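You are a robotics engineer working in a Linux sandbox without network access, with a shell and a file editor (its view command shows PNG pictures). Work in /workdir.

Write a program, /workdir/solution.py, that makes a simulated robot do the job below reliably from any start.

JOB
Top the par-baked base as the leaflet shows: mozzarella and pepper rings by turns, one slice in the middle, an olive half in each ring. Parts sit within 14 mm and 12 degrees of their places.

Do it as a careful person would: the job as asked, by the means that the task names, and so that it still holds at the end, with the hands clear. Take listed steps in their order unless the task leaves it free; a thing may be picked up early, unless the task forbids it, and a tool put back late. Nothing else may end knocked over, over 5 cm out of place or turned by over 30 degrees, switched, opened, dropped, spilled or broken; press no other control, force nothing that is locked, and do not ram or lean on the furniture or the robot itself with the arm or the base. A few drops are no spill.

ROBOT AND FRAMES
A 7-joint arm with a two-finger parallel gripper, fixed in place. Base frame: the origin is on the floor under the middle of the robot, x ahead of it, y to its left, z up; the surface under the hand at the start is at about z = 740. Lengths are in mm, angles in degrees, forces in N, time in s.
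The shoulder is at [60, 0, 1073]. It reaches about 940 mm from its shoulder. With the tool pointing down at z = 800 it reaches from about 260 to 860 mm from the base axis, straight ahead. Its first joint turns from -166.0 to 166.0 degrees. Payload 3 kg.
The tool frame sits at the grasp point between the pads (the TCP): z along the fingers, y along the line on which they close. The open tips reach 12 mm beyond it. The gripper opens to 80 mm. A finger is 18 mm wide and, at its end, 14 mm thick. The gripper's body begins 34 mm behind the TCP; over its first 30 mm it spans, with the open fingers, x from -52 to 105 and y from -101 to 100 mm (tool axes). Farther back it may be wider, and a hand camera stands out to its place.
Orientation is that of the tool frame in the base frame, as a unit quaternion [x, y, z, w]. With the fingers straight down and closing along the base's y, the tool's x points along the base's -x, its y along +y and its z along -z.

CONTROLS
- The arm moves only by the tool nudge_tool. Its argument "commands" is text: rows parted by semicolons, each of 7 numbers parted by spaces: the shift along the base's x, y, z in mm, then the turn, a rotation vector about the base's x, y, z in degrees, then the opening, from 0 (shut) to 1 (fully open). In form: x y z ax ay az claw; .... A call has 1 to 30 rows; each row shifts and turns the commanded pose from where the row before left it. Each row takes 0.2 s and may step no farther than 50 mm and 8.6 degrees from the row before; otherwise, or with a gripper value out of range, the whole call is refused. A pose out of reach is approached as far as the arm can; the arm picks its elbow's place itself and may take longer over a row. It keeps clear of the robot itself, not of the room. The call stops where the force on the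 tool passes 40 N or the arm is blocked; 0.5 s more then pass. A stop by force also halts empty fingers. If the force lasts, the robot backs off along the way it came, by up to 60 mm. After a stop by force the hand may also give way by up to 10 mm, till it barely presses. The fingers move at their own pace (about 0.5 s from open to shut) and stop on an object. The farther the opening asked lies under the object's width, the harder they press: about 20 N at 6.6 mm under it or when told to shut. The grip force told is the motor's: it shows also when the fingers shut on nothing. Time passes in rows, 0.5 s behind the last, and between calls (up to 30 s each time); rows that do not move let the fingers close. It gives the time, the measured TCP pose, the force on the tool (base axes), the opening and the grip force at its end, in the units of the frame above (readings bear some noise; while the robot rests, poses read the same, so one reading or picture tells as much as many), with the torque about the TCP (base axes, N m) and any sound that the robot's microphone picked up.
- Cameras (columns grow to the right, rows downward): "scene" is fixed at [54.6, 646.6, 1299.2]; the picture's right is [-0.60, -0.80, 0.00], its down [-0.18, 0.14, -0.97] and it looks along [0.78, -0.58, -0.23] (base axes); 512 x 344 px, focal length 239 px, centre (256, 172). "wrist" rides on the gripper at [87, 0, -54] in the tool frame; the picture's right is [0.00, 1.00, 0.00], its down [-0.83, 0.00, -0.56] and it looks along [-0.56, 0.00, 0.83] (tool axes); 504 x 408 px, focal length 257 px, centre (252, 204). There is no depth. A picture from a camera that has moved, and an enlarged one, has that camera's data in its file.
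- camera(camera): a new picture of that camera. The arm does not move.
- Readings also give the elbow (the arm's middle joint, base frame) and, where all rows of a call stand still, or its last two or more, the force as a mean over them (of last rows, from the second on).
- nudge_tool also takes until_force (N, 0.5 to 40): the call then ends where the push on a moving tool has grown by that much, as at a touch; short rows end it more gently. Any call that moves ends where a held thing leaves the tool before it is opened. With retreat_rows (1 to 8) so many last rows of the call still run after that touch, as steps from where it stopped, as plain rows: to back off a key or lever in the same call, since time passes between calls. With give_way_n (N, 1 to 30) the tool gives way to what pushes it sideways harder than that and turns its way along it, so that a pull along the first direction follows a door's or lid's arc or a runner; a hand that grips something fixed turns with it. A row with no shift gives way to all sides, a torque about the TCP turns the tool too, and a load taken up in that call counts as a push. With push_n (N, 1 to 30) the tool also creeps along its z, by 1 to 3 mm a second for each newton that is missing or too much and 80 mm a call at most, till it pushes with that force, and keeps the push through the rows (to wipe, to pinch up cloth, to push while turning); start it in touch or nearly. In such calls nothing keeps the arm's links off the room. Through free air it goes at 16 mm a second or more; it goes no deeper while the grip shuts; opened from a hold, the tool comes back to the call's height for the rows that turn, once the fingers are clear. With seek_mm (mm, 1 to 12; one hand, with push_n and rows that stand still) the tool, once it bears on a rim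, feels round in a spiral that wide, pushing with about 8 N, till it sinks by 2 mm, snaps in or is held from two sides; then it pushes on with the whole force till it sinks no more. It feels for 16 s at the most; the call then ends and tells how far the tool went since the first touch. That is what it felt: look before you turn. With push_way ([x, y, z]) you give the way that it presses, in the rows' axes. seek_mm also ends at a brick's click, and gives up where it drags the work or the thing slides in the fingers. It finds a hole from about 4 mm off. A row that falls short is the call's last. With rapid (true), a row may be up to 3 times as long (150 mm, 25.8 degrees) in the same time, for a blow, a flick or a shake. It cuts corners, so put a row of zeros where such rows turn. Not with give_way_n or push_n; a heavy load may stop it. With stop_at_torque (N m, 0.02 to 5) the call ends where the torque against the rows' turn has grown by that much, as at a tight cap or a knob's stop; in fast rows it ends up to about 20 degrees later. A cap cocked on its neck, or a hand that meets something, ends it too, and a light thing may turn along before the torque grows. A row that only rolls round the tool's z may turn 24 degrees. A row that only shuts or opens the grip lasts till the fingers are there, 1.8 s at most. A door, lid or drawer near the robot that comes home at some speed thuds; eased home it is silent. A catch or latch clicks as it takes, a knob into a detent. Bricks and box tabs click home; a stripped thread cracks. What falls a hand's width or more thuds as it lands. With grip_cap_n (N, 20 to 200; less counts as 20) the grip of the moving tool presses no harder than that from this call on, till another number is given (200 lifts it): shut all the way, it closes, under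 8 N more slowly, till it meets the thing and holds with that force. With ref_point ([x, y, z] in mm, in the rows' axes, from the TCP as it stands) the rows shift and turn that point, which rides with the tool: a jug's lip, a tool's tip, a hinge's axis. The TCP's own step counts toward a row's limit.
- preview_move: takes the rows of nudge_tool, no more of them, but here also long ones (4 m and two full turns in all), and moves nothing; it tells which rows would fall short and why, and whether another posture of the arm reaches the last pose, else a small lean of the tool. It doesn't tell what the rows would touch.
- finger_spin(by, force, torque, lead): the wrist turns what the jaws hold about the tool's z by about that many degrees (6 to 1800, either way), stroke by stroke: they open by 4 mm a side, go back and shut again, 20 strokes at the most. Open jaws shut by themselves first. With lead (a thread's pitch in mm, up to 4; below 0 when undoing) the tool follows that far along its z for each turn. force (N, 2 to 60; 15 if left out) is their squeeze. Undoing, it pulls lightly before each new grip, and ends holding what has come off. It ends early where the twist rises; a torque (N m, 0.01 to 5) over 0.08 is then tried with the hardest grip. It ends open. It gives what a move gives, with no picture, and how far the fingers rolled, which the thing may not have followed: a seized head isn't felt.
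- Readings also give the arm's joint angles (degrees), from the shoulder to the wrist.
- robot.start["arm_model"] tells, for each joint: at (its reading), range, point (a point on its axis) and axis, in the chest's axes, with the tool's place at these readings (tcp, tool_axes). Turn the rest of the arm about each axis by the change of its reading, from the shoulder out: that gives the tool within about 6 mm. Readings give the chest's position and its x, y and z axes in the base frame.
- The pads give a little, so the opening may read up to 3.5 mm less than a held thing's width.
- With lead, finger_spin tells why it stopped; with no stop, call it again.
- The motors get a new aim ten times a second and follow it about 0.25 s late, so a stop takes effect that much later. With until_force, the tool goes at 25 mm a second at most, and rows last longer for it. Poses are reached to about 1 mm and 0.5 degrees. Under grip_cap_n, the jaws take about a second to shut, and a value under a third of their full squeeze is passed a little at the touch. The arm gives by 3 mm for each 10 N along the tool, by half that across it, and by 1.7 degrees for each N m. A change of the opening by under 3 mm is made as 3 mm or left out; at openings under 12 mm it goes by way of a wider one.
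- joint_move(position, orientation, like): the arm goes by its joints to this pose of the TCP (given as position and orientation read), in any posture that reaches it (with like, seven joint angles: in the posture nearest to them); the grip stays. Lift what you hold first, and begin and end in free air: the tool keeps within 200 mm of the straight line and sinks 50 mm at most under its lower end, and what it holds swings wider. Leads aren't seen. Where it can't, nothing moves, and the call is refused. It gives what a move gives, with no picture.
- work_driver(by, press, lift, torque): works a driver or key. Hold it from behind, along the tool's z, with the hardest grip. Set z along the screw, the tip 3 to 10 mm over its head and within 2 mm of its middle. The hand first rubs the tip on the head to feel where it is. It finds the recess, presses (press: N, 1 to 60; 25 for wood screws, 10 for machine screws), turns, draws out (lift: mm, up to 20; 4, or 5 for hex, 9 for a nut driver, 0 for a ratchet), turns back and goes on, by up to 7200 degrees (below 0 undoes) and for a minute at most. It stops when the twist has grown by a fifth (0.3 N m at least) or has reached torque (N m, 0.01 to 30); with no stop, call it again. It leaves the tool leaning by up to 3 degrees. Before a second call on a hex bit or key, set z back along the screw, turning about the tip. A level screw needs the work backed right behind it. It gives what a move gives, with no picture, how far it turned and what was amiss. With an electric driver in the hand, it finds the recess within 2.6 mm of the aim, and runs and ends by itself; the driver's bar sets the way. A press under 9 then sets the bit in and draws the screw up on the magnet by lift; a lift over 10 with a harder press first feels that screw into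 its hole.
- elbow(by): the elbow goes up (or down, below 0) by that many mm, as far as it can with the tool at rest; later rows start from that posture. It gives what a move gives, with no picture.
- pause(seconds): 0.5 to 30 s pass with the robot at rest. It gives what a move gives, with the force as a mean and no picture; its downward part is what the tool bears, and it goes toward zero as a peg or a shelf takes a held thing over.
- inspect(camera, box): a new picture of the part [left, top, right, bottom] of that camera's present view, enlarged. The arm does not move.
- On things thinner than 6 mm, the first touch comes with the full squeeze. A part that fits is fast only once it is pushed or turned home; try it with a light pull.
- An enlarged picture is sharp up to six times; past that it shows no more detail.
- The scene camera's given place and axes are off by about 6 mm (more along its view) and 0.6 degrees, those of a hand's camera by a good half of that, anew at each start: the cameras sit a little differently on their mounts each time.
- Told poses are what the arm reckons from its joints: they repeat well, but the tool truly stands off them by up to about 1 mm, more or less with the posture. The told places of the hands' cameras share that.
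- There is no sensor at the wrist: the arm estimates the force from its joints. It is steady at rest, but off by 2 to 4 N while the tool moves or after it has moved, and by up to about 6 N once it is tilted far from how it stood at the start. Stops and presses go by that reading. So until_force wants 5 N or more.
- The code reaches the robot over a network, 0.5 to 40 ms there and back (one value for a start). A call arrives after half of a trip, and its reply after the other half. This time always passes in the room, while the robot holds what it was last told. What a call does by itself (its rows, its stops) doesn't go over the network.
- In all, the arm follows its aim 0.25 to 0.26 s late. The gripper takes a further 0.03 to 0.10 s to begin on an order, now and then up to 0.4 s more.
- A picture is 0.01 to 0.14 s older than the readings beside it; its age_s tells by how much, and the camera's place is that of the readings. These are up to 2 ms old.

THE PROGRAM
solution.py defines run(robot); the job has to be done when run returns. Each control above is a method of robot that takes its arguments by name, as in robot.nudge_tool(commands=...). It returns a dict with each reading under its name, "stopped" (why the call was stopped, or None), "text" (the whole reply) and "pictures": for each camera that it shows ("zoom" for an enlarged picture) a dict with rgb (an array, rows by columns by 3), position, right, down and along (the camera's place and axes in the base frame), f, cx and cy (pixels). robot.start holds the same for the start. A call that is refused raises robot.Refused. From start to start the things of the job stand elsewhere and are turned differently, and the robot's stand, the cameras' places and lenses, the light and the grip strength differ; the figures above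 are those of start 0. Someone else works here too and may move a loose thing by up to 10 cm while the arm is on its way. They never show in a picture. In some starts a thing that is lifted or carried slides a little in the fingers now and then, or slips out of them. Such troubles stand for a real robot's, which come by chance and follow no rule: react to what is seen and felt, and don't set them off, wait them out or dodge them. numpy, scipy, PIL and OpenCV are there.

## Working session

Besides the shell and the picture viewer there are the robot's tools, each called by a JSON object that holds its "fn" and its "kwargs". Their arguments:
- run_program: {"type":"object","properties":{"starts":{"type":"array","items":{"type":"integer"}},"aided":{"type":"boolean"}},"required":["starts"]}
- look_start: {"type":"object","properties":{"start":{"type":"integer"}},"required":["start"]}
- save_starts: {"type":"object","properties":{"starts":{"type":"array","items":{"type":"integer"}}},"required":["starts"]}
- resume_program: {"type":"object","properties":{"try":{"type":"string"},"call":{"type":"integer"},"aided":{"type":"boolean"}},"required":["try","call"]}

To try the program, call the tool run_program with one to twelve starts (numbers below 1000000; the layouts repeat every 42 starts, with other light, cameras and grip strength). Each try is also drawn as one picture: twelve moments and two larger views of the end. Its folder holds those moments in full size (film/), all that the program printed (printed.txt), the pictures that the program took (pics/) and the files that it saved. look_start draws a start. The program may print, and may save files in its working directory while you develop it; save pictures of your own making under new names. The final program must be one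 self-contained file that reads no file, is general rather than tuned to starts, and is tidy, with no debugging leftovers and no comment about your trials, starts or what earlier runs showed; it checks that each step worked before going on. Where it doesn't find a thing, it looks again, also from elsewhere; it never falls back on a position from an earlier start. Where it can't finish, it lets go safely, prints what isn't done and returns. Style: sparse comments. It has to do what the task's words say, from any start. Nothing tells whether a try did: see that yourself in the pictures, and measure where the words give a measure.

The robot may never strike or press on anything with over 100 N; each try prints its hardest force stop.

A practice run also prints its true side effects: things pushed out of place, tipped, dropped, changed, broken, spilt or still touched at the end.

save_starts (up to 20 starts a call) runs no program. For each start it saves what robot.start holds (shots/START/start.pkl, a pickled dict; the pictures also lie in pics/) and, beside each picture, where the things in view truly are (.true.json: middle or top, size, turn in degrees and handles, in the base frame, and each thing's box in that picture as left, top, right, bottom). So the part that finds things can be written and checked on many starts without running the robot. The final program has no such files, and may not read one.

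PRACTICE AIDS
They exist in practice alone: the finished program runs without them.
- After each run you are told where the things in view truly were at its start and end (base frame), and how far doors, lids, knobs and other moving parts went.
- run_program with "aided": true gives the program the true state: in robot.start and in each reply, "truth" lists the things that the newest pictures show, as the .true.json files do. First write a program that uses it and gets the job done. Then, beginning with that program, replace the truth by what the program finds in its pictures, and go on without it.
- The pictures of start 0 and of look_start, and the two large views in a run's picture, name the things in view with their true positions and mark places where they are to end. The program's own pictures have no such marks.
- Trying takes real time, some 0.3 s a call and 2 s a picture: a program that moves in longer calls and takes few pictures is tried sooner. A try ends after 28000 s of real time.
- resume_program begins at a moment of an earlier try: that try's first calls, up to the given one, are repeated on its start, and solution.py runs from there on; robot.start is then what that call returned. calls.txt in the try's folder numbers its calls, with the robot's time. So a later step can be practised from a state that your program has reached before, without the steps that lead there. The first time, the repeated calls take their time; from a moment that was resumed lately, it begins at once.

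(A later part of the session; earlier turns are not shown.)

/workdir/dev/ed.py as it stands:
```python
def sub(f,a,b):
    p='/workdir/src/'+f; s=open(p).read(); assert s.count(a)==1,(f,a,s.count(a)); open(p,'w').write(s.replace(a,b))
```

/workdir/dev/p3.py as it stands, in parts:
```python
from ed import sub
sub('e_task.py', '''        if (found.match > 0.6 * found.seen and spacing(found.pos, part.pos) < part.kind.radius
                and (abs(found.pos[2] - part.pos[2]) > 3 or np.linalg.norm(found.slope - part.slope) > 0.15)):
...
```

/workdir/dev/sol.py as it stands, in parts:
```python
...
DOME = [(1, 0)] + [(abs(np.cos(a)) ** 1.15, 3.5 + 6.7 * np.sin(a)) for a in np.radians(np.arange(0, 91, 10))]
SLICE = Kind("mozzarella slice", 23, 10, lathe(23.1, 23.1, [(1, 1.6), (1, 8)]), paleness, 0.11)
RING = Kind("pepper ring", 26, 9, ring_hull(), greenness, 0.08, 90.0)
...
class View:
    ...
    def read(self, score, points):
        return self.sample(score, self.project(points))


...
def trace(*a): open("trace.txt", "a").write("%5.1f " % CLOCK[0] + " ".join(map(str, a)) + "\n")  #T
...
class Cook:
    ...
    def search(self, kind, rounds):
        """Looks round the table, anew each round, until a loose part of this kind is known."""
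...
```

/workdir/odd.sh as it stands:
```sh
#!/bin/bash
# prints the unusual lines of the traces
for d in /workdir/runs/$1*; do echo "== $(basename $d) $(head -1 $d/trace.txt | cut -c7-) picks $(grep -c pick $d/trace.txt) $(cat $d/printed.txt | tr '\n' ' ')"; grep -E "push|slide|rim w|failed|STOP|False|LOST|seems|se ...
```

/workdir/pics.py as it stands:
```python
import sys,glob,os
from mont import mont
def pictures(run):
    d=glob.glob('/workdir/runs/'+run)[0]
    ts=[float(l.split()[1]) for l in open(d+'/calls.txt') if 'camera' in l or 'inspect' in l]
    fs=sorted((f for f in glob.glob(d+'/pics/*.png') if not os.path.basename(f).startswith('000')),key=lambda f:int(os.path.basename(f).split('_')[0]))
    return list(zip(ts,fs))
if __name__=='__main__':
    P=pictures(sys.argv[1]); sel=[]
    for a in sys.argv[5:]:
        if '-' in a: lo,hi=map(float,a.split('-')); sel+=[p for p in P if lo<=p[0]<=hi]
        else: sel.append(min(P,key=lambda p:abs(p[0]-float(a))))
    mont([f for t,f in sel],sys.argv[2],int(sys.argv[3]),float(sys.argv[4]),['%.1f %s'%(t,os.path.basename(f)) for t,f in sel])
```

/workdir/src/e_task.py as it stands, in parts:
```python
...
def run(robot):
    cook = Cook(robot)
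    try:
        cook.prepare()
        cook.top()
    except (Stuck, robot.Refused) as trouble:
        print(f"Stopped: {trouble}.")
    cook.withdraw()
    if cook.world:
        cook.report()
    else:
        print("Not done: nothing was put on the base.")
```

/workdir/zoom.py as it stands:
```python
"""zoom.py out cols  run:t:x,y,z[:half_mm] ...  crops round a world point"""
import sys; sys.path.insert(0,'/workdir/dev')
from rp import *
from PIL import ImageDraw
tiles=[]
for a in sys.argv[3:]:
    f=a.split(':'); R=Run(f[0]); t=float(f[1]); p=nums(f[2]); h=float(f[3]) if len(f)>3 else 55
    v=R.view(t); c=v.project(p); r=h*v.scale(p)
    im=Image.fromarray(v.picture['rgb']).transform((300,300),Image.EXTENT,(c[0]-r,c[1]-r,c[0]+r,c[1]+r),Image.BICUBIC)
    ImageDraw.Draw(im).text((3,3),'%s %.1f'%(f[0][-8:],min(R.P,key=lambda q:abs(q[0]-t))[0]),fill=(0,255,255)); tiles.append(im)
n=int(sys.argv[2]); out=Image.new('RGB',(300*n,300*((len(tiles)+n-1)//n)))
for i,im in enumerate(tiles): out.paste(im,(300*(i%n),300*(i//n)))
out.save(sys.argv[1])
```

```bash
cd /workdir; ./odd.sh 034 100 | grep -v "STOP stopped in row [0-9]*: the force on the tool changed\|gone" | sed 's/mozzarella //g; s/pepper //g; s/ half//g; s/array//g; s/  */ /g; s/mount.*base//; s/; the commanded.*//' ; grep -h examine runs/034*/trace.txt
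```

```text
== 034_start107  [712.8 -19.8 759. ] facing -0.1 [5, 4, 4] 2 picks 13 
197.7 STOP stopped in row 2: the held thing left the tool
369.0 push olive [ 605.5 -374.6 744. ] (([ 588.9, -391.2, 764.6]), ([ 607.3, -372.8
== 034_start108  [661.3 -21.5 759. ] facing 0.8 [5, 4, 4] 2 picks 15 
158.1 hand [-9.2 -4. 14.4] yaw -0.0 m0.11/0.73 sw0.1 False w43.8 F0.0
329.0 put [ 595.9 -265.8 744. ] drop 2.5 yaw 4 [ 0.6 -0.6 -0. ]
== 034_start109  [553.4 453.5 759. ] facing 44.9 [5, 4, 4] 2 picks 17 
171.7 hand [ 3.8 0.3 13.7] yaw -0.5 m0.12/0.61 sw0.0 False w43.2 F0.1
189.1 hand [ 3.9 4.3 14.2] yaw -0.5 m0.02/0.69 sw0.0 False w42.6 F0.0
192.3 LOST
204.0 STOP stopped in row 3: the held thing left the tool
236.4 hand [ 1.9 2.6 19.1] yaw -0.1 m0.28/0.77 sw-0.7 False w42.6 F0.0
260.9 STOP stopped in row 4: the held thing left the tool
371.4 push ring [853.2 309. 744. ] (([848.1, 309.5, 762.7]), ([816.9, 291.5, 762.7
482.2 put [675.8 235.7 744. ] drop 2.5 yaw 34 [-0.4 0.2 -0.2]
== 034_start110  [713.7 -70.3 759. ] facing 0.2 [5, 4, 4] 2 picks 14 
300.8 push olive [ 600.2 -301.8 744. ] (([ 576.7, -301.8, 764.6]), ([ 602.7, -301.8
326.4 put [ 652.1 -303.4 744. ] drop 2.5 yaw -24 [0.1 0.2 0.1]
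352.1 push olive [ 609.5 -403.5 744. ] (([ 592.9, -420.1, 764.6]), ([ 611.3, -401.7
== 034_start111  [660.7 -71.1 759. ] facing -0.0 [5, 4, 4] 2 picks 14 
329.5 push olive [ 545. -422.4 744. ] (([ 528.4, -439.1, 764.6]), ([ 546.7, -420.7
347.0 push olive [ 553. -412.3 744. ] (([ 536.4, -429. , 764.6]), ([ 554.8, -410.6
364.9 push olive [ 560.2 -405.7 744. ] (([ 543.6, -422.3, 764.6]), ([ 562. , -403.9
== 034_start112  [662.3 30.8 759. ] facing -0.1 [5, 4, 4] 2 picks 13 
 79.1 STOP stopped in row 1: the held thing left the tool
311.4 push olive [ 546. -320.4 744. ] (([ 529.4, -337. , 764.6]), ([ 547.7, -318.6
327.0 push olive [ 557.4 -309.3 744. ] (([ 540.8, -325.9, 764.6]), ([ 559.1, -307.5
== 034_start113  [660.8 -70.7 759. ] facing -0.1 [5, 4, 4] 2 picks 15 
317.5 put [ 597.5 -311.7 744. ] drop 2.5 yaw 21 [-0.2 -0.1 -0.4]
353.9 put [ 599.7 -311.5 744. ] drop 2.5 yaw 96 [ 0.3 -0.1 -0. ]
== 034_start114  [711. -19.6 759. ] facing 0.2 [5, 4, 4] 2 picks 14 
200.0 STOP stopped in row 1: the held thing left the tool
291.6 push ring [ 815.6 -237.1 744. ] (([ 815.6, -237.1, 759.3]), ([ 790.2, -262.
377.9 put [ 653.1 -285.7 744. ] drop 2.5 yaw 2 [-0.1 -0.5 0.4]
403.7 push olive [ 607. -227.4 744. ] (([ 586.6, -215.6, 764.6]), ([ 609.1, -228.6
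== 034_start115  [662.2 30.7 759. ] facing 0.9 [5, 4, 4] 2 picks 16 
163.9 STOP stopped in row 2: the held thing left the tool
165.2 hand [ 0.4 -0.9 14.6] yaw 0.3 m0.00/0.62 sw0.0 False w43.0 F0.0
256.8 push ring [ 772.3 -173.4 744. ] (([ 772.3, -173.4, 759.3]), ([ 746.8, -198.
366.0 put [ 602.3 -198.9 744. ] drop 2.5 yaw 68 [-0. 0. 0.8]
257.7 push ring [ 823.4 -250.6 744. ] (([ 822.5, -251. , 760.2]), ([ 797. , -225.
343.8 put [ 647.6 -159.4 744. ] drop 2.5 yaw -3 [-0.5 0.2 0. ]
381.3 tray seems moved black tray 0.3375 0.1
395.9 push olive [ 652.7 -294.5 739.8] None
407.3 put [ 646.8 -159.9 744. ] drop 2.5 yaw 94 [-0.5 0.2 -0.4]
== 034_start117  [662.4 -21.7 759. ] facing -0.3 [5, 4, 4] 2 picks 14 
145.2 hand [ 4.2 -3.5 15.3] yaw -0.4 m0.12/0.70 sw-0.0 False w43.1 F0.0
== 034_start118  [663.4 31. 759. ] facing -0.1 [5, 4, 4] 2 picks 14 
122.5 STOP stopped in row 1: the held thing left the tool
164.8 hand [ 7.4 7.3 14.5] yaw -0.4 m0.06/0.78 sw-0.1 False w43.0 F0.0
224.9 examine mozzarella slice [434.9 542.2 750.4] [ 0.37 -0.27  0.  ] -> [435.3 542.7 749.3] [ 0.41 -0.26  0.  ] m0.83/1.00 sw0.1
252.0 examine mozzarella slice [432.8 542.3 749.3] [ 0.41 -0.26  0.  ] -> [432.4 542.8 746.9] [ 0.34 -0.19  0.  ] m0.82/1.00 sw0.4
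379.4 examine olive half [ 651.9 -294.6  740. ] [0. 0. 0.] -> [ 652.7 -295.   739.8] [0.21 0.29 0.  ] m0.82/1.00 sw-0.2
```

```bash
cd /workdir; cat > dev/slicestat.py <<'EOF'
import glob,re,sys,numpy as np
rows=[]
for d in sorted(glob.glob('/workdir/runs/0*_start*')):
    n=d.split('/')[-1]
    if n[:3] not in sys.argv[1:]: continue
    try: L=open(d+'/trace.txt').read().split('\n')
    except: continue
    k=0
    for i,l in enumerate(L):
        if 'pick mozz' in l:
            k+=1
            sh=[];H=[];stop=''
            for m in L[i+1:i+12]:
                if 'shut' in m: sh.append(re.search(r'w([\d.]+) F([\d.]+)',m).groups())
                if 'left the tool' in m: stop+='S'
                if 'hand' in m: H.append(('True' in m,)+re.search(r'w([\d.]+) F([\d.]+)$',m).groups())
                if 'pick' in m or ' put ' in m: break
            if H and sh:
                rows.append((n,l[:5],k,re.search(r'grip (\S+)',l).group(1),re.search(r'\[(.*?)\]',l).group(1),sh,H,stop))
print(len(rows))
for r in rows:
    if r[7] or any(not h[0] and float(h[2])<.4 for h in r[6]): print(r[0],r[1],r[2],r[3],r[4],' '.join('%s/%s'%s for s in r[5]),'|',' '.join('%s:%s/%s'%(str(h[0])[0],h[1],h[2]) for h in r[6]),r[7])
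import collections
c=collections.defaultdict(list)
for r in rows: c[len(r[5])].append(any(not h[0] and float(h[2])<.4 for h in r[6]))
print({k:(len(v),sum(v)) for k,v in c.items()})
EOF
python3 dev/slicestat.py 025 026 029 033 034
```

```text
290
025_start57  51.2 2 38/0 662.4 227.4 744.  42.4/4.2 | F:42.7/0.1 
025_start57  83.9 4 45/0 616.7 305.7 744.  43.0/1.0 | T:43.0/0.3 T:43.0/0.7 S
025_start64  71.8 3 82/0 305.9 693.  744.  43.2/1.2 | T:43.2/1.1 T:43.2/1.2 S
025_start68  77.0 4 38/0 669.  246.3 744.  43.1/1.1 | T:43.1/1.1 T:43.0/1.3 S
025_start68 115.7 6 30/5 808.4 248.8 744.  43.0/1.7 | T:42.8/1.4 T:42.8/1.0 S
026_start73  54.2 2 30/0 612.8 285.8 744.  43.7/0.7 | T:42.9/0.6 T:42.9/0.6 S
026_start75  72.4 3 38/0 579.4 216.6 744.  43.3/1.9 | F:42.8/0.0 
026_start75 120.8 6 15/0 578.8 216.6 744.  43.1/1.4 | T:43.2/1.1 T:43.1/0.8 S
026_start77  54.0 2 45/0 625.6 303.7 744.  43.6/2.2 | F:42.8/0.0 
026_start77  64.3 3 38/0 683.7 225.6 744.  43.2/1.1 | T:43.2/1.3 T:43.2/1.0 S
026_start79 108.1 5 38/0 747.3 218.4 744.  43.1/0.9 | T:43.1/1.6 F:43.1/0.8 S
029_start91  45.9 1 30/0 630.1 167.5 744.  43.2/1.3 | T:43.2/0.9 T:43.2/0.7 T:43.2/1.1 S
029_start92  71.6 2 30/0 655.  170.3 744.  40.8/5.4 43.2/0.6 | T:43.2/0.7 F:43.2/0.0 
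029_start94 109.1 4 255/-35 214.7 851.8 744.  43.1/1.4 | T:43.0/0.4 T:43.0/0.6 S
033_start100  76.4 1 90/0 225.7 734.8 744.  43.6/1.3 | F:42.9/0.1 S
033_start100 187.8 6 112/0 226.8 734.2 744.  43.6/0.2 43.9/1.0 | F:42.9/0.0 
033_start95 140.5 4 82/0 357.4 725.5 744.  43.1/1.0 | T:43.1/0.8 T:43.1/1.5 S
033_start99  72.8 1 38/0 661.9 227.8 744.  43.1/0.9 | T:43.1/0.8 T:43.1/1.0 S
034_start107 194.0 4 38/0 752.2 288.9 744.  43.3/1.2 | T:43.0/1.0 T:43.0/0.9 S
034_start108 153.8 5 30/0 747.4 216.4 744.  41.5/3.4 | F:43.8/0.0 
034_start109 162.4 2 82/0 368.2 711.8 744.  43.2/0.1 43.2/0.0 42.9/0.1 | F:43.2/0.1 
034_start109 178.2 3 82/0 312.1 646.7 744.  43.2/0.0 43.2/0.1 43.2/0.9 | T:43.2/1.5 F:42.6/0.0 
034_start109 199.9 4 75/0 400.6 626.5 744.  43.2/0.9 | T:43.2/0.9 T:43.2/0.6 S
034_start109 229.1 5 150/-25 435.2 542.6 749.3 37.8/8.1 42.9/0.0 43.2/1.3 | F:42.6/0.0 
034_start109 256.6 6 150/-30 432.4 542.6 746.9 43.2/1.3 | T:43.2/0.8 T:43.2/1.0 S
034_start112  75.3 1 45/0 707.3 356.4 744.  43.1/0.9 | T:43.1/1.0 T:43.1/1.0 S
034_start114 196.2 4 30/0 803.3 202.8 744.  43.1/1.0 | T:43.1/0.6 T:43.1/1.5 S
034_start115 159.4 5 38/0 670.1 265.9 744.  43.6/0.7 | F:43.0/0.0 S
034_start117 140.1 4 37/0 749.5 220.9 744.  43.6/1.2 | F:43.1/0.0 
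034_start118 119.1 3 45/0 702.9 333.8 744.  43.0/1.3 | T:43.0/0.9 T:43.0/0.7 S
034_start118 159.4 5 38/0 744.5 253.5 744.  43.4/0.1 43.5/0.9 | F:43.0/0.0 
{2: (48, 3), 1: (206, 7), 3: (36, 3)}
```

```bash
cd /workdir; awk '$0 ~ /1[56][0-9]\.[0-9]/' runs/034_start109/calls.txt | cut -c1-150 | head -30; head -3 runs/034_start109/calls.txt | cut -c1-150
```

```text
45 150.3 s nudge_tool
46 150.4 s camera
47 151.5 s nudge_tool
48 152.9 s nudge_tool
49 154.2 s nudge_tool
50 155.3 s nudge_tool
51 156.4 s nudge_tool
52 156.4 s camera
53 160.3 s nudge_tool
54 160.3 s camera
55 162.4 s nudge_tool
56 162.5 s camera
57 164.4 s nudge_tool
58 165.6 s nudge_tool
59 167.3 s nudge_tool
60 168.8 s nudge_tool
1 0.0 s camera
2 3.6 s nudge_tool
3 3.7 s camera
```

```bash
cd /workdir; cat > solution.py <<'EOF'
def run(robot):
    def jaws(w, rows=2, **k):
        r = robot.nudge_tool(commands="; ".join(["0 0 0 0 0 0 %.4f" % (w / 80)] * rows), **k)
        return "%.1f/%.1f(%.1f)" % (r["opening"], r["grip_force"], r["time"])
    def rest():
        r = robot.pause(seconds=0.5)
        return "%.1f/%.1f" % (r["opening"], r["grip_force"])
    for i in range(14):
        print("A", jaws(57), jaws(43, grip_cap_n=200), rest(), rest())
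    for i in range(14):
        print("B", jaws(57), jaws(46), jaws(42), rest(), rest())
    jaws(57)
    robot.nudge_tool(commands="0 0 30 0 0 0 0.72; 0 0 30 0 0 0 0.72")
EOF
```

```text
(no output)
```

{"fn": "resume_program", "kwargs": {"try": "034_start109", "call": 57}}

```text
start 109: the program ran to its end; ended at 302 s after 128 calls; force stops 0; side effects: none; picture: runs/035_start109/film.png
truly, at the start (base frame, mm): mozzarella slice middle [345.0, 563.0, 749.0], turned 4.0 degrees; mozzarella slice middle [312.0, 647.0, 749.0], turned 102.0 degrees; mozzarella slice middle [400.0, 627.0, 749.0], turned 58.0 degrees; mozzarella slice middle [368.0, 712.0, 749.0], turned -140.0 degrees; mozzarella slice middle [456.0, 691.0, 749.0], turned -113.0 degrees; green pepper ring middle [770.0, 374.0, 748.0], turned 50.0 degrees; green pepper ring middle [853.0, 310.0, 748.0], turned 129.0 degrees; green pepper ring middle [723.0, 298.0, 748.0], turned 71.0 degrees; green pepper ring middle [779.0, 242.0, 748.0], turned 62.0 degrees; black olive half middle [682.0, 250.0, 749.0], turned -137.0 degrees; black olive half middle [633.0, 221.0, 749.0], turned 139.0 degrees; black olive half middle [701.0, 171.0, 749.0], turned -150.0 degrees; black tray middle [370.0, 653.0, 745.0], turned -41.0 degrees
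truly, at the end (base frame, mm): mozzarella slice middle [629.0, 454.0, 764.0], turned -57.0 degrees; mozzarella slice middle [312.0, 647.0, 749.0], turned 102.0 degrees; mozzarella slice middle [400.0, 627.0, 749.0], turned 58.0 degrees; mozzarella slice middle [366.0, 710.0, 749.0], turned -132.0 degrees; mozzarella slice middle [456.0, 691.0, 749.0], turned -113.0 degrees; green pepper ring middle [771.0, 374.0, 748.0], turned 50.0 degrees; green pepper ring middle [853.0, 310.0, 748.0], turned 129.0 degrees; green pepper ring middle [723.0, 299.0, 748.0], turned 71.0 degrees; green pepper ring middle [780.0, 242.0, 748.0], turned 62.0 degrees; black tray middle [370.0, 653.0, 745.0], turned -41.0 degrees; par-baked base middle [553.0, 454.0, 759.0], turned -45.0 degrees; round serving board middle [553.0, 454.0, 746.0], turned -45.0 degrees; garden pizza leaflet middle [744.0, 645.0, 873.0], turned -45.0 degrees
A 57.0/0.0(165.3) 43.2/0.0(166.6) 43.2/1.4 43.8/0.6
A 57.0/0.1(169.7) 39.4/0.0(170.9) 43.5/3.3 43.2/0.0
A 57.3/0.0(174.0) 37.4/8.7(175.2) 43.2/1.3 43.5/0.7
A 57.3/0.0(178.4) 42.6/1.3(179.6) 42.2/1.2 42.2/0.9
A 57.3/0.1(182.7) 42.6/1.5(184.0) 42.2/1.1 42.2/1.4
A 57.3/0.1(187.2) 42.2/1.7(188.3) 42.2/0.7 42.2/1.0
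A 57.3/0.1(191.3) 42.2/1.4(192.5) 42.2/0.7 42.2/0.7
A 57.3/0.0(195.5) 42.2/1.4(196.7) 42.2/0.7 42.2/0.9
A 57.3/0.1(199.9) 42.2/1.0(201.1) 42.2/1.6 42.2/1.3
A 57.3/0.1(204.2) 42.6/1.2(205.4) 42.2/1.4 42.2/1.3
A 57.3/0.2(208.5) 42.6/0.8(210.1) 42.2/0.9 42.2/1.2
A 57.3/0.0(213.3) 42.6/1.4(214.5) 42.2/1.2 42.2/1.1
A 57.3/0.0(217.6) 42.6/1.5(218.9) 42.2/1.0 42.2/1.0
A 57.3/0.1(222.0) 42.2/1.3(223.5) 42.2/1.2 42.2/1.2
B 57.3/0.1(226.7) 46.4/0.0(227.8) 41.6/1.4(228.9) 41.3/1.3 41.3/1.5
B 57.3/0.0(232.1) 46.4/0.1(233.2) 40.3/4.1(234.4) 42.2/5.6 43.2/1.3
B 57.0/0.0(237.3) 46.1/0.0(238.5) 40.3/1.9(239.5) 40.3/15.5 42.6/2.3
B 57.3/0.0(242.6) 46.4/0.0(243.7) 38.7/0.0(244.9) 42.2/3.3 42.2/0.1
B 57.3/0.1(247.8) 46.1/0.0(248.9) 37.1/9.8(250.1) 41.6/17.5 42.2/4.5
B 57.0/0.0(253.1) 46.1/0.0(254.2) 37.1/9.5(255.3) 41.6/10.5 42.6/1.2
B 56.6/0.2(258.4) 45.4/0.1(259.5) 37.1/9.6(260.6) 42.2/1.3 42.2/1.2
B 57.3/0.0(263.8) 46.4/0.0(264.9) 37.1/9.2(266.1) 41.6/18.4 42.6/3.2
B 57.3/0.0(269.0) 46.4/0.1(270.1) 36.8/9.2(271.4) 40.3/14.7 42.2/2.6
B 57.0/0.1(274.5) 46.1/0.1(275.6) 36.8/9.1(276.8) 40.3/15.4 42.2/5.8
B 57.0/0.0(279.9) 46.1/0.0(281.0) 41.0/2.0(282.1) 40.6/1.8 40.6/1.7
B 57.0/0.1(285.1) 45.8/0.0(286.2) 38.4/0.1(287.3) 39.0/12.6 42.6/1.6
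B 56.6/0.0(290.4) 45.4/0.1(291.5) 41.9/0.8(292.6) 39.4/13.2 42.2/2.5
B 57.0/0.1(295.7) 46.1/0.2(296.8) 37.4/9.9(298.0) 42.2/1.3 42.9/6.6
```

```bash
cd /workdir; ls runs | sed 's/_start.*//' | uniq -c | tr '\n' ' '; ls runs/035_start109; grep -il "dent" runs/*/*.txt 2>/dev/null | head; grep -n "41\b" dev/*.py | head
```

```text
      1 004       1 005       1 006       1 007       1 008       3 009       3 010       3 011       2 012       1 013       1 014       1 015       3 016       3 017      12 018       1 019       1 020       4 021       5 022      10 023       3 024      12 025      12 026       6 028       8 029       6 030       6 031       4 032      12 033      12 034       1 035 calls.txt
film
film.png
printed.txt
solution.py
runs/030_start0/trace.txt
runs/030_start1/trace.txt
runs/030_start3/trace.txt
runs/030_start51/trace.txt
runs/030_start9/trace.txt
runs/030_start93/trace.txt
runs/031_start0/trace.txt
runs/031_start12/trace.txt
runs/031_start13/trace.txt
runs/031_start4/trace.txt
dev/rp.py:26:        b=Thing(BASE,s.base.copy()); return World(b,s.facing,s.base*[1,1,0]+UP*741+170*heading(s.facing))
dev/sol.py:340:        for angle in yaw + np.arange(-40, 41, 4.0):
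dev/t15.py:5:for n,t in (('022_start41',287.9),('022_start41',293.8),('022_start5',164.3)):
dev/t18.py:4:for n in('022_start41','023_start49','022_start27','023_start48','022_start1','023_start50'):
```

```bash
cd /workdir; for r in 004 005 006 007 008 009 010 011 012 013 014 015 016 017 018 019 020; do d=$(ls -d runs/${r}_* | head -1); echo "== $d $(wc -l < $d/solution.py)"; grep -n "46, wide\|SLICE.*4[0-9]\b.*\(shut\|wide\)\|shut *= *4\|grip_cap" $d/solution.py | cut -c1-170 | head -4; done
```

```text
== runs/004_start5 
== runs/005_start5 12
== runs/006_start0 46
== runs/007_start3 44
== runs/008_start3 48
== runs/009_start3 55
47:            if w=='cap': kw=dict(grip_cap_n=20); continue
== runs/010_start3 53
45:            if w=='cap': kw=dict(grip_cap_n=20); continue
== runs/011_start14 47
== runs/012_start14 47
43:                r=robot.nudge_tool(commands='0 0 0 0 0 0 %f'%(w/80),grip_cap_n=20)
== runs/013_start9 55
== runs/014_start9 64
== runs/015_start9 66
== runs/016_start21 67
== runs/017_start21 71
== runs/018_start1 71
== runs/019_start18 69
59:    for k,(t,tilt,ask,kw) in enumerate(zip(G,(0,0,20,20),(0,2,0,2),({},{},dict(grip_cap_n=20),{}))):
== runs/020_start0 1244
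676:        return [(yaw, 0, 0, 46, wide, 43, cost)
1025:        arm.set_jaws(grip.shut, grip_cap_n=200 if part.kind is SLICE else 20)bash: runs/004_start5/solution.py: No such file or directory
grep: runs/004_start5/solution.py: No such file or directory
```

```bash
cd /workdir; for r in 007_start3 009_start3 010_start3 011_start14 012_start14; do echo "== $r"; sed -n '/^def run/,$p' runs/$r/solution.py | cut -c1-170 | tail -18; head -c 900 runs/$r/printed.txt; done
```

```text
== 007_start3
    a=Arm(robot)
    sc=robot.start['pictures']['scene']
    def shot():
        u,v=proj(sc,a.p+[0,0,20])
        d=np.linalg.norm(a.p-sc['position']); h=sc['f']*110/d
        robot.inspect(camera='scene',box=[int(u-h*1.49),int(v-h),int(u+h*1.49),int(v+h)])
    c=sc['position']; print(c)
    P=np.array([430,c[1]*0.4,830]); d=c-P; yaw=np.degrees(np.arctan2(d[1],d[0])); print(yaw)
    yaw=(yaw+90)%180-90
    for cl in (1,0.6,0.25,0):
        a.go(P,down(yaw),cl,hold=3); shot(); robot.camera(camera='wrist')
    a.go(P,down(yaw+90 if yaw<0 else yaw-90),0,hold=3); shot()
    for cl in (0,0.25,0.6,1):
        a.go([450,0,765],down(0),cl,hold=3)
        a.go([450,0,745],step=1,until_force=5)
        for k in range(2):
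            r=robot.pause(seconds=0.5); print(r['position'],r['contact_force'])
        a.go([450,0,765])
[  54.7 -648.4 1296.9]
-133.97014518617038
go [ 430.  -259.4  830. ] -> [ 429.5 -259.3  829.4] t 2.3 F [0.5, 0.2, -0.4] open 80.0 0.1 None []
go [ 430.  -259.4  830. ] -> [ 430.4 -259.5  830.3] t 3.7 F [-0.1, 0.2, -0.9] open 48.1 0.0 None []
go [ 430.  -259.4  830. ] -> [ 430.4 -259.5  830.3] t 5.0 F [-0.3, 0.0, -0.9] open 20.0 0.1 None []
go [ 430.  -259.4  830. ] -> [ 430.  -259.4  829.8] t 6.4 F [0.9, 0.7, -0.5] open 0.0 21.1 None []
go [ 430.  -259.4  830. ] -> [ 429.6 -259.1  829.8] t 9.9 F [-1.0, -0.5, -1.5] open 0.0 21.0 None []
go [450   0 765] -> [4.492e+02 3.000e-01 7.646e+02] t 12.3 F [0.2, 0.9, -0.7] open 0.0 21.4 None []
go [450   0 745] -> [449.5   0.  752.2] t 15.9 F [-1.4, 1.0, 0.1] open 0.0 21.3 stopped in row 16: the force on the tool changed by as much as was asked; the commanded pose now lies on the row's line, as far along as the tool got []
[449.6, 0.0, 752.2] [-1.2== 009_start3
        pic=robot.camera(camera='wrist')['pictures']['wrist']
        zoom(robot,pic,[p[0],p[1],754],60)
    for t,plan in zip(T,plans):
        p=t['centre'][:2]; print('=====',t['yaw'],plan)
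        size(p)
        a.go([*p,780],down(0),56/80)
        a.go([*p,758],step=15,hold=1)
        kw={}
        for w in plan:
            if w=='cap': kw=dict(grip_cap_n=20); continue
            a.go(a.p,claw=w/80,**kw)
            r=robot.pause(seconds=1); print('   ',r['opening'],r['grip_force'])
        a.go([*p,775],step=15)
        print('   lifted',[u['centre'] for u in robot.camera(camera='wrist')['truth'] if 'mozz' in u['name'] and np.hypot(u['centre'][0]-p[0],u['centre'][1]-p[1])<20])
        a.go([*p,758.5],step=15)
        a.go(a.p,claw=56/80)
        a.go([*p,780])
        size(p)
go [560 230 900] -> [559.7 229.4 900.9] t 3.3 F [0.2, -0.5, -2.5] open 80.0 0.1 None []
===== -32.0 [48, 45]
go [570. 207. 830.] -> [570.2 208.3 829.6] t 5.1 F [-1.0, 0.7, -0.6] open 80.0 0.0 None []
go [590. 207. 780.] -> [589.9 206.7 779.9] t 6.4 F [-0.5, -0.4, -0.5] open 56.0 0.1 None []
go [590. 207. 758.] -> [590.2 206.6 758.2] t 7.5 F [-1.2, -0.3, 0.2] open 56.0 0.0 None []
go [590.2 206.6 758.2] -> [590.3 206.5 758.3] t 8.4 F [-0.8, -0.1, 0.4] open 48.1 0.1 None []
    48.1 0.1
go [590.3 206.5 758.3] -> [590.3 206.5 758.2] t 11.2 F [-0.9, -0.2, 0.2] open 45.2 0.6 None []
    45.2 0.2
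go [590. 207. 775.] -> [589.4 206.7 774.8] t 13.6 F [-0.4, -0.3, -1.7] open 45.2 0.2 None []
   lifted [[589.0, 207.0, 766.0]]
go [590.  207.  758.5] -> [590.5 207.1 758.5] t 14.5 F [0.0, 1.0, -1.1] open 45.2 0.6 None []
go [590.5 207.1 758.5] -> [590.5 207.1 758.6] t 15.4 F [0.0, 0.8, -0.9] open 56.3== 010_start3
        pic=robot.camera(camera='wrist')['pictures']['wrist']
        zoom(robot,pic,[p[0],p[1],754],60)
    for t,plan in zip(T,plans):
        p=t['centre'][:2]; print('=====',t['yaw'],plan)
        size(p)
        a.go([*p,780],down(0),56/80)
        a.go([*p,758],step=15,hold=1)
        kw={}
        for w in plan:
            if w=='cap': kw=dict(grip_cap_n=20); continue
            a.go(a.p,claw=w/80,**kw)
            r=robot.pause(seconds=6); print('   ',r['opening'],r['grip_force'])
        a.go([*p,775],step=15)
        print('   lifted',[u['centre'] for u in robot.camera(camera='wrist')['truth'] if 'mozz' in u['name'] and np.hypot(u['centre'][0]-p[0],u['centre'][1]-p[1])<20])
        a.go([*p,758.5],step=15)
        a.go(a.p,claw=56/80)
        a.go([*p,780])
        size(p)
go [560 230 900] -> [560.4 229.4 900.3] t 3.3 F [0.1, -0.4, -2.0] open 80.0 0.1 None []
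===== -32.0 [56, 40]
go [570. 207. 830.] -> [569.5 207.6 830.7] t 4.2 F [-1.9, 1.0, -0.3] open 80.0 0.0 None []
go [590. 207. 780.] -> [589.6 206.9 779.7] t 5.3 F [0.0, 0.1, -1.1] open 56.0 0.1 None []
go [590. 207. 758.] -> [589.7 207.1 758.1] t 7.1 F [-0.9, 0.1, -0.7] open 56.0 0.0 None []
go [589.7 207.1 758.1] -> [589.7 207.1 758. ] t 7.9 F [-0.9, 0.1, -0.8] open 56.0 0.1 None []
    56.0 0.1
go [589.7 207.1 758. ] -> [589.8 207.1 757.6] t 15.3 F [-1.5, 0.5, -0.7] open 40.9 2.5 None []
    40.6 1.7
go [590. 207. 775.] -> [590.3 207.5 774.8] t 22.7 F [0.4, -0.8, -0.5] open 40.6 2.0 None []
   lifted [[590.0, 207.0, 766.0]]
go [590.  207.  758.5] -> [590.7 206.5 757.9] t 23.6 F [0.6, 0.2, 0.0] open 40.6 2.0 None []
go [590.7 206.5 757.9] -> [590.6 206.6 758. ] t 24.6 F [0.2, 0.0, 0.3] open 55.7 0.0 == 011_start14
    T.sort(key=lambda t:t['centre'][0])
    plans=[[56,43],[56,47,43],[56,46,42],[56,42],[56,48,44.5,41]]
    def size(p):
        a.go([p[0]-20,p[1],830],down(0,-15),1)
        pic=robot.camera(camera='wrist')['pictures']['wrist']
        zoom(robot,pic,[p[0],p[1],754],60)
    for t,plan in zip(T,plans):
        p=t['centre'][:2]; print('=====',t['yaw'],plan)
        size(p)
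        a.go([*p,780],down(0),56/80)
        a.go([*p,758],step=15,hold=1)
        for k in range(14):
            for w in plan:
                r=robot.nudge_tool(commands='0 0 0 0 0 0 %f'%(w/80))
            r2=robot.pause(seconds=0.5); print('   %s/%s%s>%s/%s'%(r['opening'],r['grip_force'],'!' if r['stopped'] else '',r2['opening'],r2['grip_force']))
        a.go(a.p,claw=56/80)
        a.go([*p,780])
        size(p)
go [560 230 900] -> [560.1 229.6 900. ] t 1.9 F [1.2, 0.5, 0.2] open 80.0 0.0 None []
===== 68.0 [56, 43]
go [543. 295. 830.] -> [542.8 295.5 829.6] t 3.1 F [-0.2, -0.8, -2.5] open 80.0 0.1 None []
go [563. 295. 780.] -> [563.1 293.7 780.9] t 4.1 F [1.3, 0.7, -0.4] open 56.0 0.0 None []
go [563. 295. 758.] -> [562.9 295.6 757.8] t 5.2 F [1.4, 0.1, -2.1] open 56.0 0.1 None []
   43.2/0.7>43.2/0.8
   40.4/3.4!>42.8/0.9
   42.8/0.7!>42.8/0.5
   43.2/1.0>43.2/1.2
   40.4/3.5!>42.8/38.1
   43.2/1.2>43.2/0.8
   40.4/3.7!>41.2/5.2
   42.8/0.5!>42.8/0.8
   42.8/0.8!>42.8/0.7
   43.0/0.2!>43.0/0.0
   43.2/1.2>43.2/0.9
   41.2/0.7>41.2/1.4
   41.4/1.3>41.4/1.0
   41.4/1.2>41.4/1.8
go [562.9 295.6 757.8] -> [563.1 295.  759.5] t 47.3 F [1.5, 0.5, -1.8] open 56.4 0.0 None []
go [563. 295. 780.] -> [562.4 294.4 779.4] t 48.0 F [2.0, 1.5, -1.1] open 56.4 0.1 None []
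go [543. 295. 830.] -> [542.6 296.1== 012_start14
    T.sort(key=lambda t:t['centre'][0])
    plans=[[56,43],[56,42],[56,41]]
    def size(p):
        a.go([p[0]-20,p[1],830],down(0,-15),1)
        pic=robot.camera(camera='wrist')['pictures']['wrist']
        zoom(robot,pic,[p[0],p[1],754],60)
    for t,plan in zip(T,plans):
        p=t['centre'][:2]; print('=====',t['yaw'],plan)
        size(p)
        a.go([*p,780],down(0),56/80)
        a.go([*p,758],step=15,hold=1)
        for k in range(14):
            for w in plan:
                r=robot.nudge_tool(commands='0 0 0 0 0 0 %f'%(w/80),grip_cap_n=20)
            r2=robot.pause(seconds=0.5); print('   %s/%s%s>%s/%s'%(r['opening'],r['grip_force'],'!' if r['stopped'] else '',r2['opening'],r2['grip_force']))
        a.go(a.p,claw=56/80)
        a.go([*p,780])
        size(p)
go [560 230 900] -> [559.4 229.5 899.8] t 1.9 F [1.4, 0.4, 0.2] open 80.0 0.1 None []
===== 68.0 [56, 43]
go [543. 295. 830.] -> [543.4 294.8 829.8] t 3.1 F [-0.2, -0.6, -2.5] open 80.0 0.1 None []
go [563. 295. 780.] -> [562.7 295.2 780.3] t 4.1 F [1.6, 0.9, -0.2] open 56.0 0.1 None []
go [563. 295. 758.] -> [563.2 295.3 758.2] t 5.2 F [1.1, 0.4, -1.9] open 56.0 0.1 None []
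   42.6/2.3>42.2/1.7
   40.4/3.4!>42.8/0.2
   43.0/0.8!>43.2/1.4
   42.8/3.0>42.2/1.7
   43.2/7.9>41.6/1.8
   43.4/2.2>43.0/0.9
   43.2/1.9>43.0/0.8
   42.6/3.0>42.2/1.6
   43.6/1.6>43.6/0.6
   42.2/2.0!>42.2/1.8
   43.2/2.1>43.2/0.5
   43.6/1.6>43.2/0.9
   43.2/7.1>41.6/2.0
   43.2/1.4>42.8/1.1
go [563.2 295.3 758.2] -> [563.  295.1 758.8] t 46.8 F [0.5, 0.2, -1.7] open 56.0 0.0 None []
go [563. 295. 780.] -> [562.4 294.7 779.4] t 47.5 F [1.4, 0.4, -2.0] open 56.0 0.0 None []
go [543. 295. 830.] -> [543.4 294.8 830.
```

```bash
cd /workdir; for r in 011_start14 012_start14; do grep -v "^go" runs/$r/printed.txt | tr -d '\n' | sed 's/=====/\n/g; s/  */ /g' | cut -c1-420; echo; done
cat > solution.py <<'EOF'
def run(robot):
    def jaws(w, rows=2, **k):
        r = robot.nudge_tool(commands="; ".join(["0 0 0 0 0 0 %.4f" % (w / 80)] * rows), **k)
        return "%.1f/%.1f" % (r["opening"], r["grip_force"])
    def rest():
        r = robot.pause(seconds=0.5)
        return "%.1f/%.1f" % (r["opening"], r["grip_force"])
    for i in range(12):
        print("C", jaws(57), jaws(41, grip_cap_n=200), rest(), rest())
    jaws(57)
    robot.nudge_tool(commands="0 0 30 0 0 0 0.72; 0 0 30 0 0 0 0.72")
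EOF
```

```text
 68.0 [56, 43] 43.2/0.7>43.2/0.8 40.4/3.4!>42.8/0.9 42.8/0.7!>42.8/0.5 43.2/1.0>43.2/1.2 40.4/3.5!>42.8/38.1 43.2/1.2>43.2/0.8 40.4/3.7!>41.2/5.2 42.8/0.5!>42.8/0.8 42.8/0.8!>42.8/0.7 43.0/0.2!>43.0/0.0 43.2/1.2>43.2/0.9 41.2/0.7>41.2/1.4 41.4/1.3>41.4/1.0 41.4/1.2>41.4/1.8
 57.0 [56, 47, 43] 43.2/1.0>43.2/0.8 40.4/2.7!>42.6/0.6 43.2/0.7>43.0/1.0 43.2/1.5>43.2/1.6 41.6/1.5!>41.6/1.6 42.8/1.3!>42.8/0.7 43.2/1.2>43.2/1.7 40.2/3.7!>42.8/1.2 43.2/1.4>43.2/1.7 40.2/3.8!>42.8/0.0 43.0/1.2!>43.0/1.2 43.2/1.1>43.2/0.9 40.4/2.9!>41.2/32.9 41.6/1.6>41.4/0.7
 13.0 [56, 46, 42] 42.2/0.9>42.2/1.2 40.4/2.2!>40.4/1.6 41.8/1.2!>41.8/1.4 42.0/1.1>42.0/0.8 42.4/0.9>42.4/0.7 39.6/3.4!>42.4/1.6 41.2/2.4!>41.2/1.3 42.2/0.7>42.4/1.4 41.2/1.6!>41.2/1.4 42.4/1.1>42.4/1.2 40.8/1.7!>40.8/1.9 42.2/1.6>42.0/1.3 41.8/9.7>42.6/1.4 42.0/1.5!>41.8/1.3
 175.0 [56, 42] 42.2/1.5>42.2/1.0 39.6/3.9!>42.0/1.6 42.4/1.1>42.4/0.7 41.0/1.8!>41.0/2.1 42.2/1.5>42.2/1.5 39.6/3.2!>42.2/1.5 39.6/3.4!>40.4/3.7 41.0/2.0!>41.0/1.8 42.2/1.7>42.4/0.8 41.0/2.1!>41.0/2.8 42.2/1.3>42.2/0.9 39.6/3.6!>39.6/26.8 40.4/1.5!>40.4/1.0 40.8/1.0>40.8/1.7
 -158.0 [56, 48, 44.5, 41] 38.8/4.3!>38.8/4.6 40.6/2.5!>40.6/2.1 41.0/2.7>41.0/2.1 40.4/2.1!>40.4/1.8 41.2/1.4!>41.2/1.5 40.8/1.8!>40.8/2.4 40.8/1.7!>40.8/1.7 40.2/1.4!>40.4/2.2 41.2/1.8>41.0/1.6 40.8/1.3!>40.8/2.7 39.8/2.2!>39.8/2.5 41.4/1.4>41.4/1.1 39.6/1.6>39.6/1.1 40.8/1.0!>40.8/1.1


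 68.0 [56, 43] 42.6/2.3>42.2/1.7 40.4/3.4!>42.8/0.2 43.0/0.8!>43.2/1.4 42.8/3.0>42.2/1.7 43.2/7.9>41.6/1.8 43.4/2.2>43.0/0.9 43.2/1.9>43.0/0.8 42.6/3.0>42.2/1.6 43.6/1.6>43.6/0.6 42.2/2.0!>42.2/1.8 43.2/2.1>43.2/0.5 43.6/1.6>43.2/0.9 43.2/7.1>41.6/2.0 43.2/1.4>42.8/1.1
 57.0 [56, 42] 42.4/1.8>42.4/2.4 42.2/2.3>42.0/2.8 42.8/2.5>42.6/2.2 42.2/2.4>42.4/2.9 42.4/11.0>42.8/1.2 42.2/2.2>42.4/3.2 41.8/2.7!>41.6/2.4 42.0/2.1>42.0/2.4 41.6/7.5>42.8/1.2 42.2/1.4>42.0/1.3 42.2/1.0>42.2/1.2 42.4/1.6>42.4/1.1 41.2/3.9>40.8/2.3 42.4/2.8>42.4/2.0
 13.0 [56, 41] 40.0/2.5!>40.0/2.1 41.4/2.0>41.4/1.2 40.0/1.8!>40.0/2.6 41.4/1.7>41.4/1.2 39.8/2.4!>39.8/2.9 41.2/1.3>41.2/0.9 39.8/3.0!>39.8/2.4 41.2/1.9>41.2/2.0 41.2/2.3>41.2/2.3 34.2/12.7!>41.4/1.4 40.0/2.1>39.8/1.9 41.4/1.8>41.2/1.9 39.4/2.1!>39.4/1.7 40.0/2.4>39.8/0.9
```

{"fn": "resume_program", "kwargs": {"try": "034_start109", "call": 57}}

```text
start 109: the program ran to its end; ended at 219 s after 50 calls; force stops 0; side effects: none; picture: runs/036_start109/film.png
truly, at the start (base frame, mm): mozzarella slice middle [345.0, 563.0, 749.0], turned 4.0 degrees; mozzarella slice middle [312.0, 647.0, 749.0], turned 102.0 degrees; mozzarella slice middle [400.0, 627.0, 749.0], turned 58.0 degrees; mozzarella slice middle [368.0, 712.0, 749.0], turned -140.0 degrees; mozzarella slice middle [456.0, 691.0, 749.0], turned -113.0 degrees; green pepper ring middle [770.0, 374.0, 748.0], turned 50.0 degrees; green pepper ring middle [853.0, 310.0, 748.0], turned 129.0 degrees; green pepper ring middle [723.0, 298.0, 748.0], turned 71.0 degrees; green pepper ring middle [779.0, 242.0, 748.0], turned 62.0 degrees; black olive half middle [682.0, 250.0, 749.0], turned -137.0 degrees; black olive half middle [633.0,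 221.0, 749.0], turned 139.0 degrees; black olive half middle [701.0, 171.0, 749.0], turned -150.0 degrees; black tray middle [370.0, 653.0, 745.0], turned -41.0 degrees
truly, at the end (base frame, mm): mozzarella slice middle [629.0, 454.0, 764.0], turned -57.0 degrees; mozzarella slice middle [312.0, 647.0, 749.0], turned 102.0 degrees; mozzarella slice middle [400.0, 627.0, 749.0], turned 58.0 degrees; mozzarella slice middle [366.0, 710.0, 749.0], turned -131.0 degrees; mozzarella slice middle [456.0, 691.0, 749.0], turned -113.0 degrees; green pepper ring middle [771.0, 374.0, 748.0], turned 50.0 degrees; green pepper ring middle [853.0, 310.0, 748.0], turned 129.0 degrees; green pepper ring middle [723.0, 299.0, 748.0], turned 71.0 degrees; green pepper ring middle [780.0, 242.0, 748.0], turned 62.0 degrees; black olive half middle [702.0, 171.0, 749.0], turned -150.0 degrees; black tray middle [370.0, 653.0, 745.0], turned -41.0 degrees; par-baked base middle [553.0, 454.0, 759.0], turned -45.0 degrees; round serving board middle [553.0, 454.0, 746.0], turned -45.0 degrees; garden pizza leaflet middle [744.0, 645.0, 873.0], turned -45.0 degrees
C 57.0/0.0 41.9/1.5 36.2/9.2 41.6/1.5
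C 57.3/0.0 40.0/3.3 39.7/2.9 39.7/2.8
C 57.0/0.1 39.7/2.6 39.4/2.9 39.7/2.5
C 56.6/0.1 41.6/2.0 41.6/2.2 41.6/2.2
C 56.6/0.0 41.0/2.9 40.6/2.0 40.6/1.7
C 56.6/0.0 41.0/2.9 40.6/1.1 40.6/2.0
C 56.6/0.1 36.2/7.6 41.6/1.9 41.6/1.9
C 57.6/0.0 41.0/2.2 40.6/1.7 40.6/1.7
C 56.6/0.0 41.6/1.7 41.3/1.4 41.3/1.5
C 57.3/0.0 40.0/3.3 39.4/2.0 39.4/2.1
C 57.6/0.0 41.0/2.6 40.6/2.2 40.6/1.5
C 56.6/0.2 41.0/1.8 40.6/2.0 40.6/1.6
```

```bash
cd /workdir/dev; cat > p4.py <<'EOF'
from ed import sub
sub('e_task.py', '''    except (Stuck, robot.Refused) as trouble:''', '''    except Exception as trouble:''')
EOF
python3 p4.py; cat build.py; python3 build.py final; cd ..; python3 -m pyflakes solution.py 2>&1 | head; wc solution.py; awk 'length>120' solution.py | wc -l; grep -n "trace\|CLOCK\|#" solution.py; python3 - <<'EOF'
import ast,re
s=open('/workdir/solution.py').read(); t=ast.parse(s)
names=[n.name for n in ast.walk(t) if isinstance(n,(ast.FunctionDef,ast.ClassDef))]
for n in t.body:
    if isinstance(n,ast.Assign):
        names+=[x.id for tg in n.targets for x in ast.walk(tg) if isinstance(x,ast.Name)]
    if isinstance(n,(ast.Import,ast.ImportFrom)): names+=[a.asname or a.name for a in n.names]
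print([n for n in names if len(re.findall(r'\b'+n+r'\b',s))<2])
for f in ast.walk(t):
    if isinstance(f,ast.FunctionDef):
        st={x.id for x in ast.walk(f) if isinstance(x,ast.Name) and isinstance(x.ctx,ast.Store)}|{a.arg for a in f.args.args}
        ld={x.id for x in ast.walk(f) if isinstance(x,ast.Name) and isinstance(x.ctx,ast.Load)}
        if st-ld-{'_','self'}: print(f.name,st-ld)
print(re.findall(r'\n\n\n\n+',s).__len__())
EOF
```

```text
import glob,re,sys
s=''.join(open(f).read() for f in sorted(glob.glob('/workdir/src/[a-z]_*.py')))
open('/workdir/dev/sol.py','w').write(s)
if len(sys.argv)>1:
    if sys.argv[1]=='final': s=''.join(l for l in s.splitlines(True) if not l.rstrip().endswith('#T'))
    open('/workdir/solution.py','w').write(s)
python3.13: No module named pyflakes
 1512  8572 71722 solution.py
0
[]
darkness {'b'}
greyness {'g'}
0
```

```bash
cd /workdir; cat dev/rp.py; python3 - <<'EOF'
import glob,re,numpy as np
ys=[]
for d in sorted(glob.glob('/workdir/runs/03[34]_start*')+glob.glob('/workdir/runs/029_*')+glob.glob('/workdir/runs/02[56]_*')):
    L=open(d+'/trace.txt').read().split('\n'); kind=None; base=False
    for l in L:
        if ' pick ' in l: kind=l.split()[2]
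        if ' put ' in l: base='759.' in l
        if '  -> [' in l and kind=='olive' and base and 'yaw' in l:
            ys.append((float(re.search(r'yaw (\S+)',l).group(1)),d[-12:],l[:5]))
y=np.abs([a[0] for a in ys]); print(len(y),np.percentile(y,[50,90,97,100])); print([a for a in ys if abs(a[0])>6])
EOF
python3 zoom.py /tmp/z.png 4 033_start97:419:538,574,764:35 033_start97:423:538,574,764:35 033_start97:448:538,574,764:35 033_start97:474:538,574,764:35
```

```text
import sys,json,numpy as np,re
sys.path[:0]=['/workdir','/workdir/dev']
from PIL import Image
from pics import pictures
from sol import *
import sol
def pic(f):
    d=json.load(open(f[:-4]+'.json')); d['rgb']=np.array(Image.open(f).convert('RGB')); return d
def nums(s): return np.array([float(x) for x in re.findall(r'-?\d+\.?\d*(?:e-?\d+)?',s)])
class Run:
    def __init__(s,name):
        import glob
        s.dir=glob.glob('/workdir/runs/'+name)[0]; s.P=pictures(name); s.T=open(s.dir+'/trace.txt').read().splitlines()
        n=nums([l for l in s.T if 'mount' in l][0]); s.mount=n[1:7]; s.base=n[7:10]; s.facing=n[10]
    def file(s,t): return min(s.P,key=lambda p:abs(p[0]-t))[1]
    def view(s,t,opening=None):
        p=pic(s.file(t)); hid=()
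        if opening is not None:
            a=Arm.__new__(Arm); a.position,a.axes=s.tool(t); a.reading={'opening':opening}; hid=a.fingers()
        return View(p,s.mount,hid)
    def tool(s,t):
        p=pic(s.file(t)); C=np.array([p['right'],p['down'],p['along']]).T
        al=CAMERA_ALONG/np.linalg.norm(CAMERA_ALONG); r=np.array([0,1.,0]); Ct=np.array([r,np.cross(al,r),al]).T
        ax=C@Ct.T; return np.array(p['position'])-ax@CAMERA,ax
    def world(s):
        b=Thing(BASE,s.base.copy()); return World(b,s.facing,s.base*[1,1,0]+UP*741+170*heading(s.facing))
218 [ 1.35   3.43   4.998 23.8  ]
[(-23.8, '/029_start91', '443.6'), (13.7, '/033_start97', '319.7'), (10.6, '/033_start97', '419.0')]
```

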